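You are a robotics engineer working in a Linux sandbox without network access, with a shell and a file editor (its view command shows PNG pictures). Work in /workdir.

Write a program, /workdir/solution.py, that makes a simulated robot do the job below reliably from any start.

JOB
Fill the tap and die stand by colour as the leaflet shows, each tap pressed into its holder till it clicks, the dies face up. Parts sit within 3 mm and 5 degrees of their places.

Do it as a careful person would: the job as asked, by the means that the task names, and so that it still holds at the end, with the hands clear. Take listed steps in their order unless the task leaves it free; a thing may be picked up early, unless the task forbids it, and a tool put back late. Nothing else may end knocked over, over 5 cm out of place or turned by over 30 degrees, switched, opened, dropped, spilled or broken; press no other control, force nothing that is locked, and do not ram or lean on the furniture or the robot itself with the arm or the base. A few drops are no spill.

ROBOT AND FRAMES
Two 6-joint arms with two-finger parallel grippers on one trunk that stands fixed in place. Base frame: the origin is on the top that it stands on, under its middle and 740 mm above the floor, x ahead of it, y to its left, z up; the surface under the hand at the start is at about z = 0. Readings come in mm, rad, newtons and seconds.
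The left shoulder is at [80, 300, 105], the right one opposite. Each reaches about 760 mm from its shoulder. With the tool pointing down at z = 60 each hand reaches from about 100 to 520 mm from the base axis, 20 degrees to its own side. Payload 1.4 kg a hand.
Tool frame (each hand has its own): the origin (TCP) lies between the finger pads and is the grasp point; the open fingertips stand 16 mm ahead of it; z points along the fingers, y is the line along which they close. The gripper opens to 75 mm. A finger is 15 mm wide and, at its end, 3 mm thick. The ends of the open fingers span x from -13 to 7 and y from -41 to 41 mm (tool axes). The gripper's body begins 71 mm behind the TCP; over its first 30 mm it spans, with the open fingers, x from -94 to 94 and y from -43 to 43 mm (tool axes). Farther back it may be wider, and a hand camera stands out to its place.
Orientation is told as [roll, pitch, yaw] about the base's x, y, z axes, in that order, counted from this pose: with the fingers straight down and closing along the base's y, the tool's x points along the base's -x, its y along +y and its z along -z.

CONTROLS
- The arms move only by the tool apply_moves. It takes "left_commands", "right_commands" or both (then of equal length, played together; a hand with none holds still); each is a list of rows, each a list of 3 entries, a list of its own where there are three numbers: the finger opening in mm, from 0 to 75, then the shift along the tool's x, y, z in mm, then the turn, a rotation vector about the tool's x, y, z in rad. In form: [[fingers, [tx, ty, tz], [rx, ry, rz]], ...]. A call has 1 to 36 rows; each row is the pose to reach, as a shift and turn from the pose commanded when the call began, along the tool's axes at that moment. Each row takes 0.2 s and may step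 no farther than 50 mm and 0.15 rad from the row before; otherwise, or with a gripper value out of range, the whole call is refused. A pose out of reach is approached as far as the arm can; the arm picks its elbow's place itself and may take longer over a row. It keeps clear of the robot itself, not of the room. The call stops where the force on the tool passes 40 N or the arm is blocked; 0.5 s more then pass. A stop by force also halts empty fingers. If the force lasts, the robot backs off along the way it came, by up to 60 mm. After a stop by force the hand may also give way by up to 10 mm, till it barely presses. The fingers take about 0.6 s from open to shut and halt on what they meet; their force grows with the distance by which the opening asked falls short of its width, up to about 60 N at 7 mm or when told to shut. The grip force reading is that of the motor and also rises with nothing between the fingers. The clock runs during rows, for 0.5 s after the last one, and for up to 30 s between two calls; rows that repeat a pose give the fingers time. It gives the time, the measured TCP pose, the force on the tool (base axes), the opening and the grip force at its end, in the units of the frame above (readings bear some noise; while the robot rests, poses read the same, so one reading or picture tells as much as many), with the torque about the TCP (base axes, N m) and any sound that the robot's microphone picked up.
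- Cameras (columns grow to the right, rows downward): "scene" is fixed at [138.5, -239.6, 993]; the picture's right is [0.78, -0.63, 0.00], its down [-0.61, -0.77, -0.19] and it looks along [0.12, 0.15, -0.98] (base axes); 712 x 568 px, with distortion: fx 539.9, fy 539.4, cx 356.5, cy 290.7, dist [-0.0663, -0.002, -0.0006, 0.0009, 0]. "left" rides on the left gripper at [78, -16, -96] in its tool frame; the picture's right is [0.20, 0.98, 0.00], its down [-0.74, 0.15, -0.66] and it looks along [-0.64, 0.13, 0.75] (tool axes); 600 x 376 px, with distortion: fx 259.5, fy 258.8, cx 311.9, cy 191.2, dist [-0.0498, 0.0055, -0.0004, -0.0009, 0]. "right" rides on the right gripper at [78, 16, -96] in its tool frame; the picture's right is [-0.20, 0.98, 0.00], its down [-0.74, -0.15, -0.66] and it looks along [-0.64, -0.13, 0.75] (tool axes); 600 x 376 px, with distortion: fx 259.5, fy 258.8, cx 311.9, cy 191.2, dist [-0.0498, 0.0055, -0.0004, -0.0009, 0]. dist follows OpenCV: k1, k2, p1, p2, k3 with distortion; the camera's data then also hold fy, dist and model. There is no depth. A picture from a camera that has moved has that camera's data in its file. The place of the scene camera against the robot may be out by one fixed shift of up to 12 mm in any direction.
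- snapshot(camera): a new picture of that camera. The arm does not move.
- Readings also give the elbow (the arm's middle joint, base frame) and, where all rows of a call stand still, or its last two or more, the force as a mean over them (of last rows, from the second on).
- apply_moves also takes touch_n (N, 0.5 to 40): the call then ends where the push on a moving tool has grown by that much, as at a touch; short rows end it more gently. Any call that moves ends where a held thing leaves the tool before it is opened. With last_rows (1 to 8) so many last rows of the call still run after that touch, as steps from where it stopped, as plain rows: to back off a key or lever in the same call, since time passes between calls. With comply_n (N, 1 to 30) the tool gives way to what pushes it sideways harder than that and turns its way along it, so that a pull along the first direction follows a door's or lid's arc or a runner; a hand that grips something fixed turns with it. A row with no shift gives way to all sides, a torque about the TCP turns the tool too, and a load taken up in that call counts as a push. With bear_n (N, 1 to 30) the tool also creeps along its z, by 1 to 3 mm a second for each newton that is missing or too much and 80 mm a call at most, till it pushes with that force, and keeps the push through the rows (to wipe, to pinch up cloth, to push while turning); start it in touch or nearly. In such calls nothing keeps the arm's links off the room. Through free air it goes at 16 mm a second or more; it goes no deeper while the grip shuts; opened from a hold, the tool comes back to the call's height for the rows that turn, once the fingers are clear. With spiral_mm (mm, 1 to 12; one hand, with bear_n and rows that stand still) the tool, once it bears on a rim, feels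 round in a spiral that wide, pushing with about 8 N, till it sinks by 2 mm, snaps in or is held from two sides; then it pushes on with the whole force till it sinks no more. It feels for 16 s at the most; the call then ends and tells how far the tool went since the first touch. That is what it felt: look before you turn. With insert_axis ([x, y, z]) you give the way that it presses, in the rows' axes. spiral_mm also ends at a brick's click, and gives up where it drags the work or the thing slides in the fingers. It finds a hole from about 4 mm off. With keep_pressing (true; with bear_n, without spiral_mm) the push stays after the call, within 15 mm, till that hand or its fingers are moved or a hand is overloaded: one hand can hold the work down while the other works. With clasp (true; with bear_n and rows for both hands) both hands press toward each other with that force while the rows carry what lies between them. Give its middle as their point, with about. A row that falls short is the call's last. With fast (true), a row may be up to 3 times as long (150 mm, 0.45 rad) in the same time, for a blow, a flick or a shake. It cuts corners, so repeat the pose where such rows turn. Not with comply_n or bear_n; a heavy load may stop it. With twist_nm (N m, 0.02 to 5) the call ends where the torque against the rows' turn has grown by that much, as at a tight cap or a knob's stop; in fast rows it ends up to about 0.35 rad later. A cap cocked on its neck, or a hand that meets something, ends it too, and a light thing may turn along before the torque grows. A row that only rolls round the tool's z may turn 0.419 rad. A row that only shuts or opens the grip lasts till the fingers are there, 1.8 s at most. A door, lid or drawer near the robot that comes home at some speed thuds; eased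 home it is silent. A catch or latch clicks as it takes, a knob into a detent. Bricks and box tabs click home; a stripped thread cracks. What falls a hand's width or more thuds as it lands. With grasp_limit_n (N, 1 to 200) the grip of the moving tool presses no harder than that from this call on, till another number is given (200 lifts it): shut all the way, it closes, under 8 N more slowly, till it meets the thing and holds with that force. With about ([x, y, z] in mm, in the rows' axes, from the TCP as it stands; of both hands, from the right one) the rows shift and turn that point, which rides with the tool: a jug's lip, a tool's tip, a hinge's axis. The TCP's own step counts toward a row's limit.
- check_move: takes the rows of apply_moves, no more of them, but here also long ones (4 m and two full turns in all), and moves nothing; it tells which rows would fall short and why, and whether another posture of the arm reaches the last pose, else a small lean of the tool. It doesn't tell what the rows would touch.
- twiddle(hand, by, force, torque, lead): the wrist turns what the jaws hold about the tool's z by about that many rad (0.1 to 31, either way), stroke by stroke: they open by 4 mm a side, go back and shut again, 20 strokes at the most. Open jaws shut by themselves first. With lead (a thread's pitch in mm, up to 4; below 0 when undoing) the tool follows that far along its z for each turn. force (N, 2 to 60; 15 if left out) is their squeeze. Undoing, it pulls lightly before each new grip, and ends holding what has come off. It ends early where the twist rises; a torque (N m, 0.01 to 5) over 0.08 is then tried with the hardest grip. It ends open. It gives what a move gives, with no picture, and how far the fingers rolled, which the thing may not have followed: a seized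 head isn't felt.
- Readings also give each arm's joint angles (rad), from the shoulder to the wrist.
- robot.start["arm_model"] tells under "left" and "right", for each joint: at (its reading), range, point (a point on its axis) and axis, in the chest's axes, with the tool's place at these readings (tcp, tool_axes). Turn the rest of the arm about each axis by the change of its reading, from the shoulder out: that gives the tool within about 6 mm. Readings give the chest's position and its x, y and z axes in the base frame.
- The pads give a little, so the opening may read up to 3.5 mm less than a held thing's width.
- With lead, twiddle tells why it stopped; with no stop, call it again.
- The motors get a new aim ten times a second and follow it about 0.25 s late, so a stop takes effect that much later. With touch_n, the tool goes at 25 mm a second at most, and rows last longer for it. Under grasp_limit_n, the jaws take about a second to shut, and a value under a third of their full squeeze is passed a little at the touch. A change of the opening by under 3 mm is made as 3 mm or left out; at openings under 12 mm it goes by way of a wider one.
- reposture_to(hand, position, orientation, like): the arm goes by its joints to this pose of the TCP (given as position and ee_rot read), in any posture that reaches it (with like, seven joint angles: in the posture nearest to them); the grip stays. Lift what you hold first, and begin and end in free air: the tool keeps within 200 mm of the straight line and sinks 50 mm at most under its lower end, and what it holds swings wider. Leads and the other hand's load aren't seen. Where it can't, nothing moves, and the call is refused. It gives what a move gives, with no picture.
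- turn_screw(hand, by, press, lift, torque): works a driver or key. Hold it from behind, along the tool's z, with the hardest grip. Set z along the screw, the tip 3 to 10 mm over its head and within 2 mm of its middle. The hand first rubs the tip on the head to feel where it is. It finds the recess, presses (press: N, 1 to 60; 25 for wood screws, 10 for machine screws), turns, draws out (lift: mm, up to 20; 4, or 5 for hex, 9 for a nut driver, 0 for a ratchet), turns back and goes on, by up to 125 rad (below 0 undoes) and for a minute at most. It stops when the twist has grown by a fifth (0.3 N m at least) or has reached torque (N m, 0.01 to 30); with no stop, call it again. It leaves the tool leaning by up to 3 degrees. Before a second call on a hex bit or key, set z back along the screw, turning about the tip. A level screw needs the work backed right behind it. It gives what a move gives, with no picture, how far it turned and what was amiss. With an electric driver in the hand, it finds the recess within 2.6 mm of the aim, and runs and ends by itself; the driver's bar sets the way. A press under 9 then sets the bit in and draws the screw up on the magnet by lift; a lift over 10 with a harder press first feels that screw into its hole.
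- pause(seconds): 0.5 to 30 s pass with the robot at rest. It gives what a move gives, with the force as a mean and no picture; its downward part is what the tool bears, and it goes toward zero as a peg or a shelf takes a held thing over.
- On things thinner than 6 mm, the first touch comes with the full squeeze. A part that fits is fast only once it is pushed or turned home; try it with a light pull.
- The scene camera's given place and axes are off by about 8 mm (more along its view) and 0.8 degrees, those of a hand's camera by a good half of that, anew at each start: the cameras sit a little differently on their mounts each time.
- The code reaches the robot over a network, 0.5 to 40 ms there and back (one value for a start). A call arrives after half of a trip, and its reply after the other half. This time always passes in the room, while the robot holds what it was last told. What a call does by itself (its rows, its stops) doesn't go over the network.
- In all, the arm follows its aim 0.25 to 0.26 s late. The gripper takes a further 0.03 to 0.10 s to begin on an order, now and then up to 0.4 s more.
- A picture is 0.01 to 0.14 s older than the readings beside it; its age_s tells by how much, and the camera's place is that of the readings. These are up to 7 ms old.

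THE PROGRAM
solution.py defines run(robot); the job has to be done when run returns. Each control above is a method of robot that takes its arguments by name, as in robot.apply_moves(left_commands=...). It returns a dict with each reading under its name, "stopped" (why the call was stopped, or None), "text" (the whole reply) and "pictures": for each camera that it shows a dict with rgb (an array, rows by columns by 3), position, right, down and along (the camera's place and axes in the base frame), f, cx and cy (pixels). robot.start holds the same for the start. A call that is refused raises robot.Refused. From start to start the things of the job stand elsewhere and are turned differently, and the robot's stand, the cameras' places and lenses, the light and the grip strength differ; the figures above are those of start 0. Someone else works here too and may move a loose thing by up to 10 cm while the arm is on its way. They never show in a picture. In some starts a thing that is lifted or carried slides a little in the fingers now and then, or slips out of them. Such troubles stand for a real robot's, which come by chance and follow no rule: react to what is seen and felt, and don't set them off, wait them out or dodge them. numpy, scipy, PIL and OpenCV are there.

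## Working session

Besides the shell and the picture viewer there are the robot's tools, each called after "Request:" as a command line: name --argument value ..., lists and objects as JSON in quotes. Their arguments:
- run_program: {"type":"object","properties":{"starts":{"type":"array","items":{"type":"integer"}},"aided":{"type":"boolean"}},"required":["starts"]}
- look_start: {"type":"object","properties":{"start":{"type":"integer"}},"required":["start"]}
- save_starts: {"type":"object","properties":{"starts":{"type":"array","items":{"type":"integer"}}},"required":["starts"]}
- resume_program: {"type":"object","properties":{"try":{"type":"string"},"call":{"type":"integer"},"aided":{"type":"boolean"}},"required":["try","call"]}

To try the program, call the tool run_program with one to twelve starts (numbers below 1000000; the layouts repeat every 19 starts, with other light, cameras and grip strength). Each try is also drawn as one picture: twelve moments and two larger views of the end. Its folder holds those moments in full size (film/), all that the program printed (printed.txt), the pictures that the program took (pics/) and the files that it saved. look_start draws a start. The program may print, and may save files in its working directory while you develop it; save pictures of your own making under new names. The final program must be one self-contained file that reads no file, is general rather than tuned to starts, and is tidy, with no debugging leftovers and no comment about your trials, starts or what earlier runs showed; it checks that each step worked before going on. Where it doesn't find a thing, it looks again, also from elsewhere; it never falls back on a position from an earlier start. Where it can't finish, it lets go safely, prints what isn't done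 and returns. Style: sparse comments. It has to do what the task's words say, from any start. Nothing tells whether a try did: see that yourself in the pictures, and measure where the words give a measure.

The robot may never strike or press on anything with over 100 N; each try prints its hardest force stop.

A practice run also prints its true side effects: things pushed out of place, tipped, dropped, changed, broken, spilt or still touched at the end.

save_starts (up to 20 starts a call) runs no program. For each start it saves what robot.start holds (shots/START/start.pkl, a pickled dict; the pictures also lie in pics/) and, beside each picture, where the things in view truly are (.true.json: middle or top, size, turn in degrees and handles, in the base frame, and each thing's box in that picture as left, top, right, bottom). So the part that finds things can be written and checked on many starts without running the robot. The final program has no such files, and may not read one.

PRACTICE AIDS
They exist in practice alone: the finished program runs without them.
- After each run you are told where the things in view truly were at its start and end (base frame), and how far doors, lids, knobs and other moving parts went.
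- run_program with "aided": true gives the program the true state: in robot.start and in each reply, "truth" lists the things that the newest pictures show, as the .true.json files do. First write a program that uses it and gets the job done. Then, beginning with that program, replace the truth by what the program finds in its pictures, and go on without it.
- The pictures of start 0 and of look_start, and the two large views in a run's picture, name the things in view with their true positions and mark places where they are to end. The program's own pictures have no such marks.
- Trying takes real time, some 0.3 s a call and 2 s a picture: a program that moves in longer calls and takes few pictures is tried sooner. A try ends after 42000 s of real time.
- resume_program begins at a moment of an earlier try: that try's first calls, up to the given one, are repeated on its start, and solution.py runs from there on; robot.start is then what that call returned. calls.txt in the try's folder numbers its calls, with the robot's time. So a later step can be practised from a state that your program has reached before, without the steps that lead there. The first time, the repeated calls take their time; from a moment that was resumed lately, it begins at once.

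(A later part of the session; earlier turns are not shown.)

Request:
run_program --starts '[700,701,702,703,704,705]' --aided true

```text
start 700: the program ran to its end; ended at 1304 s after 729 calls; force stops 0; side effects: none; picture: runs/060_start700/film.png
truly, at the start (base frame, mm): yellow tap holder middle [238.0, -354.0, 23.0], turned -124.0 degrees; yellow banded die middle [492.0, 187.0, 6.0], turned 35.0 degrees; red tap holder middle [561.0, -396.0, 23.0], turned -4.0 degrees; green tap holder middle [228.0, -181.0, 23.0], turned -46.0 degrees; green banded die middle [426.0, 86.0, 9.0], turned 55.0 degrees; blue tap holder middle [484.0, -243.0, 23.0], turned 114.0 degrees; blue banded die middle [113.0, 54.0, 11.0], turned -170.0 degrees; yellow ringed tap middle [368.0, -8.0, 49.0], turned -95.0 degrees; red ringed tap middle [239.0, 3.0, 54.0], turned -95.0 degrees; green ringed tap middle [433.0, -14.0, 61.0], turned -95.0 degrees; blue ringed tap middle [304.0, -3.0, 64.0], turned -95.0 degrees; knurled nut middle [357.0, 338.0, 86.0], turned -90.0 degrees; chaser middle [381.0, 359.0, 45.0], turned -45.0 degrees; pipe guide middle [357.0, 383.0, 77.0], turned -90.0 degrees; die head cover middle [357.0, 383.0, 71.0], turned -90.0 degrees; chaser middle [381.0, 407.0, 45.0], turned 45.0 degrees
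truly, at the end (base frame, mm): yellow tap holder middle [407.0, -100.0, 29.0], turned -63.0 degrees; yellow banded die middle [347.0, -100.0, 27.0], turned -18.0 degrees; red tap holder middle [407.0, -165.0, 29.0], turned 163.0 degrees; red banded die middle [347.0, -165.0, 29.0], turned -17.0 degrees; green tap holder middle [407.0, -232.0, 29.0], turned -48.0 degrees; green banded die middle [347.0, -232.0, 31.0], turned -173.0 degrees; blue tap holder middle [407.0, -304.0, 29.0], turned 83.0 degrees; blue banded die middle [347.0, -304.0, 33.0], turned -159.0 degrees; yellow ringed tap middle [407.0, -100.0, 72.0], turned -85.0 degrees; red ringed tap middle [407.0, -165.0, 77.0], turned -147.0 degrees; green ringed tap middle [407.0, -232.0, 84.0], turned -121.0 degrees; blue ringed tap middle [407.0, -304.0, 87.0], turned 59.0 degrees; knurled nut middle [357.0, 338.0, 86.0], turned -90.0 degrees; pipe guide middle [357.0, 383.0, 77.0], turned -90.0 degrees; die head cover middle [357.0, 383.0, 71.0], turned -90.0 degrees; chaser middle [381.0, 359.0, 45.0], turned -45.0 degrees
All dies, holders and taps are in place.
real time 1931

start 701: the program ran to its end; ended at 1189 s after 757 calls; force stops 0; side effects: none; picture: runs/060_start701/film.png
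truly, at the start (base frame, mm): yellow tap holder middle [344.0, -419.0, 23.0], turned -1.0 degrees; yellow banded die middle [663.0, 6.0, 6.0], turned -27.0 degrees; red tap holder middle [493.0, -341.0, 23.0], turned 150.0 degrees; red banded die middle [346.0, 85.0, 7.0], turned -70.0 degrees; green tap holder middle [207.0, -247.0, 23.0], turned 82.0 degrees; green banded die middle [540.0, 35.0, 9.0], turned -71.0 degrees; blue tap holder middle [486.0, -436.0, 23.0], turned 61.0 degrees; blue banded die middle [154.0, 183.0, 11.0], turned 77.0 degrees; yellow ringed tap middle [321.0, 1.0, 49.0], turned -83.0 degrees; red ringed tap middle [192.0, -16.0, 54.0], turned -83.0 degrees; green ringed tap middle [385.0, 9.0, 61.0], turned -83.0 degrees; blue ringed tap middle [256.0, -8.0, 64.0], turned -83.0 degrees; knurled nut middle [357.0, 338.0, 86.0], turned -90.0 degrees; pipe guide middle [357.0, 383.0, 77.0], turned -90.0 degrees; die head cover middle [357.0, 383.0, 71.0], turned -90.0 degrees; chaser middle [381.0, 407.0, 45.0], turned 45.0 degrees
truly, at the end (base frame, mm): yellow tap holder middle [407.0, -100.0, 29.0], turned -68.0 degrees; yellow banded die middle [346.0, -100.0, 27.0], turned -109.0 degrees; red tap holder middle [407.0, -165.0, 29.0], turned 116.0 degrees; red banded die middle [347.0, -165.0, 29.0], turned -121.0 degrees; green tap holder middle [407.0, -232.0, 29.0], turned 61.0 degrees; green banded die middle [347.0, -232.0, 31.0], turned -93.0 degrees; blue tap holder middle [407.0, -304.0, 29.0], turned 84.0 degrees; blue banded die middle [347.0, -304.0, 33.0], turned -102.0 degrees; yellow ringed tap middle [407.0, -100.0, 72.0], turned -91.0 degrees; red ringed tap middle [407.0, -165.0, 77.0], turned -153.0 degrees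; green ringed tap middle [407.0, -232.0, 84.0], turned 42.0 degrees; blue ringed tap middle [407.0, -304.0, 87.0], turned -141.0 degrees; knurled nut middle [357.0, 338.0, 86.0], turned -90.0 degrees; pipe guide middle [357.0, 383.0, 77.0], turned -90.0 degrees; die head cover middle [357.0, 383.0, 71.0], turned -90.0 degrees; scrap tray middle [357.0, 211.0, 15.0], turned -90.0 degrees
All dies, holders and taps are in place.
real time 1728

start 702: the program ran to its end; ended at 1618 s after 863 calls; force stops 0; side effects: none; picture: runs/060_start702/film.png
truly, at the start (base frame, mm): yellow tap holder middle [468.0, -377.0, 23.0], turned -54.0 degrees; yellow banded die middle [569.0, 30.0, 6.0], turned -23.0 degrees; red tap holder middle [526.0, -246.0, 23.0], turned -111.0 degrees; red banded die middle [333.0, 94.0, 7.0], turned -91.0 degrees; green tap holder middle [210.0, -144.0, 23.0], turned 149.0 degrees; green banded die middle [432.0, 94.0, 9.0], turned 100.0 degrees; blue tap holder middle [380.0, -418.0, 23.0], turned -110.0 degrees; blue banded die middle [230.0, 126.0, 11.0], turned 152.0 degrees; yellow ringed tap middle [361.0, 13.0, 49.0], turned -83.0 degrees; red ringed tap middle [232.0, -4.0, 54.0], turned -83.0 degrees; green ringed tap middle [426.0, 21.0, 61.0], turned -83.0 degrees; blue ringed tap middle [297.0, 4.0, 64.0], turned -83.0 degrees; knurled nut middle [357.0, 338.0, 86.0], turned -90.0 degrees; pipe guide middle [357.0, 383.0, 77.0], turned -90.0 degrees; die head cover middle [357.0, 383.0, 71.0], turned -90.0 degrees; chaser middle [381.0, 407.0, 45.0], turned 45.0 degrees
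truly, at the end (base frame, mm): yellow tap holder middle [407.0, -100.0, 29.0], turned -13.0 degrees; yellow banded die middle [347.0, -100.0, 27.0], turned -26.0 degrees; red tap holder middle [407.0, -165.0, 29.0], turned -23.0 degrees; red banded die middle [347.0, -165.0, 29.0], turned -74.0 degrees; green tap holder middle [407.0, -232.0, 29.0], turned 99.0 degrees; green banded die middle [347.0, -232.0, 31.0], turned 5.0 degrees; blue tap holder middle [406.0, -304.0, 29.0], turned -138.0 degrees; blue banded die middle [347.0, -304.0, 33.0], turned -28.0 degrees; yellow ringed tap middle [407.0, -100.0, 72.0], turned -49.0 degrees; red ringed tap middle [407.0, -165.0, 77.0], turned -148.0 degrees; green ringed tap middle [407.0, -232.0, 84.0], turned -113.0 degrees; blue ringed tap middle [406.0, -304.0, 87.0], turned -136.0 degrees; knurled nut middle [357.0, 338.0, 86.0], turned -90.0 degrees; pipe guide middle [357.0, 383.0, 77.0], turned -90.0 degrees; die head cover middle [357.0, 383.0, 71.0], turned -90.0 degrees; scrap tray middle [357.0, 211.0, 15.0], turned -90.0 degrees
All dies, holders and taps are in place.
real time 2362

start 703: the program ran to its end; ended at 1115 s after 697 calls; force stops 0; side effects: none; picture: runs/060_start703/film.png
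truly, at the start (base frame, mm): yellow tap holder middle [290.0, -361.0, 23.0], turned 132.0 degrees; yellow banded die middle [612.0, 63.0, 6.0], turned -15.0 degrees; red tap holder middle [514.0, -192.0, 23.0], turned -66.0 degrees; red banded die middle [226.0, 153.0, 7.0], turned -102.0 degrees; green tap holder middle [177.0, -210.0, 23.0], turned 175.0 degrees; green banded die middle [418.0, 154.0, 9.0], turned 21.0 degrees; blue tap holder middle [508.0, -326.0, 23.0], turned -82.0 degrees; blue banded die middle [186.0, 59.0, 11.0], turned -77.0 degrees; yellow ringed tap middle [393.0, 54.0, 49.0], turned -82.0 degrees; red ringed tap middle [264.0, 36.0, 54.0], turned -82.0 degrees; green ringed tap middle [457.0, 63.0, 61.0], turned -82.0 degrees; blue ringed tap middle [329.0, 45.0, 64.0], turned -82.0 degrees; knurled nut middle [357.0, 388.0, 86.0], turned -90.0 degrees; scrap tray middle [357.0, 261.0, 15.0], turned -90.0 degrees; chaser middle [333.0, 409.0, 45.0], turned -135.0 degrees; pipe guide middle [357.0, 433.0, 77.0], turned -90.0 degrees
truly, at the end (base frame, mm): yellow tap holder middle [407.0, -50.0, 29.0], turned 160.0 degrees; yellow banded die middle [347.0, -50.0, 27.0], turned -65.0 degrees; red tap holder middle [407.0, -115.0, 29.0], turned -28.0 degrees; red banded die middle [347.0, -115.0, 29.0], turned -127.0 degrees; green tap holder middle [406.0, -182.0, 29.0], turned 45.0 degrees; green banded die middle [347.0, -182.0, 31.0], turned -56.0 degrees; blue tap holder middle [407.0, -254.0, 29.0], turned -70.0 degrees; blue banded die middle [347.0, -254.0, 33.0], turned 113.0 degrees; yellow ringed tap middle [407.0, -50.0, 72.0], turned -81.0 degrees; red ringed tap middle [407.0, -115.0, 77.0], turned -80.0 degrees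; green ringed tap middle [406.0, -182.0, 84.0], turned -103.0 degrees; blue ringed tap middle [407.0, -254.0, 87.0], turned -114.0 degrees; knurled nut middle [357.0, 388.0, 86.0], turned -90.0 degrees; die head cover middle [357.0, 433.0, 71.0], turned -90.0 degrees; scrap tray middle [357.0, 261.0, 15.0], turned -90.0 degrees; draining block middle [362.0, 50.0, 14.0], turned -82.0 degrees
All dies, holders and taps are in place.
real time 1682

start 704: the program ran to its end; ended at 1966 s after 839 calls; force stops 0; side effects: none; picture: runs/060_start704/film.png
truly, at the start (base frame, mm): yellow tap holder middle [257.0, -346.0, 23.0], turned -69.0 degrees; yellow banded die middle [472.0, 208.0, 6.0], turned 40.0 degrees; red tap holder middle [416.0, -304.0, 23.0], turned 95.0 degrees; red banded die middle [298.0, 153.0, 7.0], turned -95.0 degrees; green tap holder middle [148.0, -312.0, 23.0], turned 107.0 degrees; green banded die middle [403.0, 138.0, 9.0], turned -86.0 degrees; blue tap holder middle [331.0, -356.0, 23.0], turned 104.0 degrees; blue banded die middle [31.0, 103.0, 11.0], turned 172.0 degrees; yellow ringed tap middle [310.0, 60.0, 49.0], turned -94.0 degrees; red ringed tap middle [180.0, 69.0, 54.0], turned -94.0 degrees; green ringed tap middle [374.0, 56.0, 61.0], turned -94.0 degrees; blue ringed tap middle [245.0, 64.0, 64.0], turned -94.0 degrees; knurled nut middle [307.0, 388.0, 86.0], turned -90.0 degrees; scrap tray middle [307.0, 261.0, 15.0], turned -90.0 degrees; chaser middle [331.0, 409.0, 45.0], turned -45.0 degrees; pipe guide middle [307.0, 433.0, 77.0], turned -90.0 degrees
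truly, at the end (base frame, mm): yellow tap holder middle [357.0, -50.0, 29.0], turned -27.0 degrees; yellow banded die middle [297.0, -50.0, 27.0], turned 81.0 degrees; red tap holder middle [357.0, -115.0, 29.0], turned 64.0 degrees; red banded die middle [297.0, -115.0, 29.0], turned -99.0 degrees; green tap holder middle [357.0, -182.0, 29.0], turned 108.0 degrees; green banded die middle [297.0, -182.0, 31.0], turned 168.0 degrees; blue tap holder middle [357.0, -254.0, 29.0], turned -76.0 degrees; blue banded die middle [297.0, -254.0, 33.0], turned 68.0 degrees; yellow ringed tap middle [357.0, -50.0, 72.0], turned -136.0 degrees; red ringed tap middle [357.0, -115.0, 77.0], turned 114.0 degrees; green ringed tap middle [357.0, -182.0, 84.0], turned -55.0 degrees; blue ringed tap middle [357.0, -254.0, 87.0], turned -147.0 degrees; knurled nut middle [307.0, 388.0, 86.0], turned -90.0 degrees; pipe guide middle [307.0, 433.0, 77.0], turned -90.0 degrees; chaser middle [283.0, 409.0, 45.0], turned -135.0 degrees; die head cover middle [307.0, 433.0, 71.0], turned -90.0 degrees
All dies, holders and taps are in place.
real time 3078

start 705: the program did not end by itself; ended at 5624 s after 639 calls; force stops 0; side effects: none; picture: runs/060_start705/film.png
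truly, at the start (base frame, mm): yellow tap holder middle [243.0, -413.0, 23.0], turned 104.0 degrees; yellow banded die middle [461.0, 80.0, 6.0], turned -82.0 degrees; red tap holder middle [478.0, -398.0, 23.0], turned -26.0 degrees; red banded die middle [246.0, 52.0, 7.0], turned 148.0 degrees; green tap holder middle [236.0, -310.0, 23.0], turned 146.0 degrees; green banded die middle [372.0, 80.0, 9.0], turned -99.0 degrees; blue tap holder middle [364.0, -434.0, 23.0], turned -112.0 degrees; blue banded die middle [99.0, 34.0, 11.0], turned -168.0 degrees; yellow ringed tap middle [453.0, -3.0, 49.0], turned -96.0 degrees; red ringed tap middle [324.0, 10.0, 54.0], turned -96.0 degrees; green ringed tap middle [518.0, -9.0, 61.0], turned -96.0 degrees; blue ringed tap middle [389.0, 4.0, 64.0], turned -96.0 degrees; knurled nut middle [357.0, 338.0, 86.0], turned -90.0 degrees; pipe guide middle [357.0, 383.0, 77.0], turned -90.0 degrees; die head cover middle [357.0, 383.0, 71.0], turned -90.0 degrees; chaser middle [333.0, 359.0, 45.0], turned -135.0 degrees
truly, at the end (base frame, mm): yellow tap holder middle [407.0, -100.0, 29.0], turned -137.0 degrees; yellow banded die middle [347.0, -100.0, 27.0], turned -99.0 degrees; red tap holder middle [407.0, -166.0, 29.0], turned 44.0 degrees; red banded die middle [347.0, -165.0, 29.0], turned 134.0 degrees; green tap holder middle [114.0, -322.0, 23.0], turned 67.0 degrees; green banded die middle [347.0, -232.0, 31.0], turned 149.0 degrees; blue tap holder middle [407.0, -304.0, 29.0], turned -154.0 degrees; blue banded die middle [347.0, -304.0, 33.0], turned -141.0 degrees; red ringed tap middle [324.0, 10.0, 54.0], turned -96.0 degrees; knurled nut middle [357.0, 338.0, 86.0], turned -90.0 degrees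; pipe guide middle [357.0, 383.0, 77.0], turned -90.0 degrees; chaser middle [333.0, 359.0, 45.0], turned -135.0 degrees; die head cover middle [357.0, 383.0, 71.0], turned -90.0 degrees; knurled nut middle [357.0, 428.0, 86.0], turned -90.0 degrees; scrap tray middle [357.0, 211.0, 15.0], turned -90.0 degrees; draining block middle [421.0, 1.0, 14.0], turned -96.0 degrees
```

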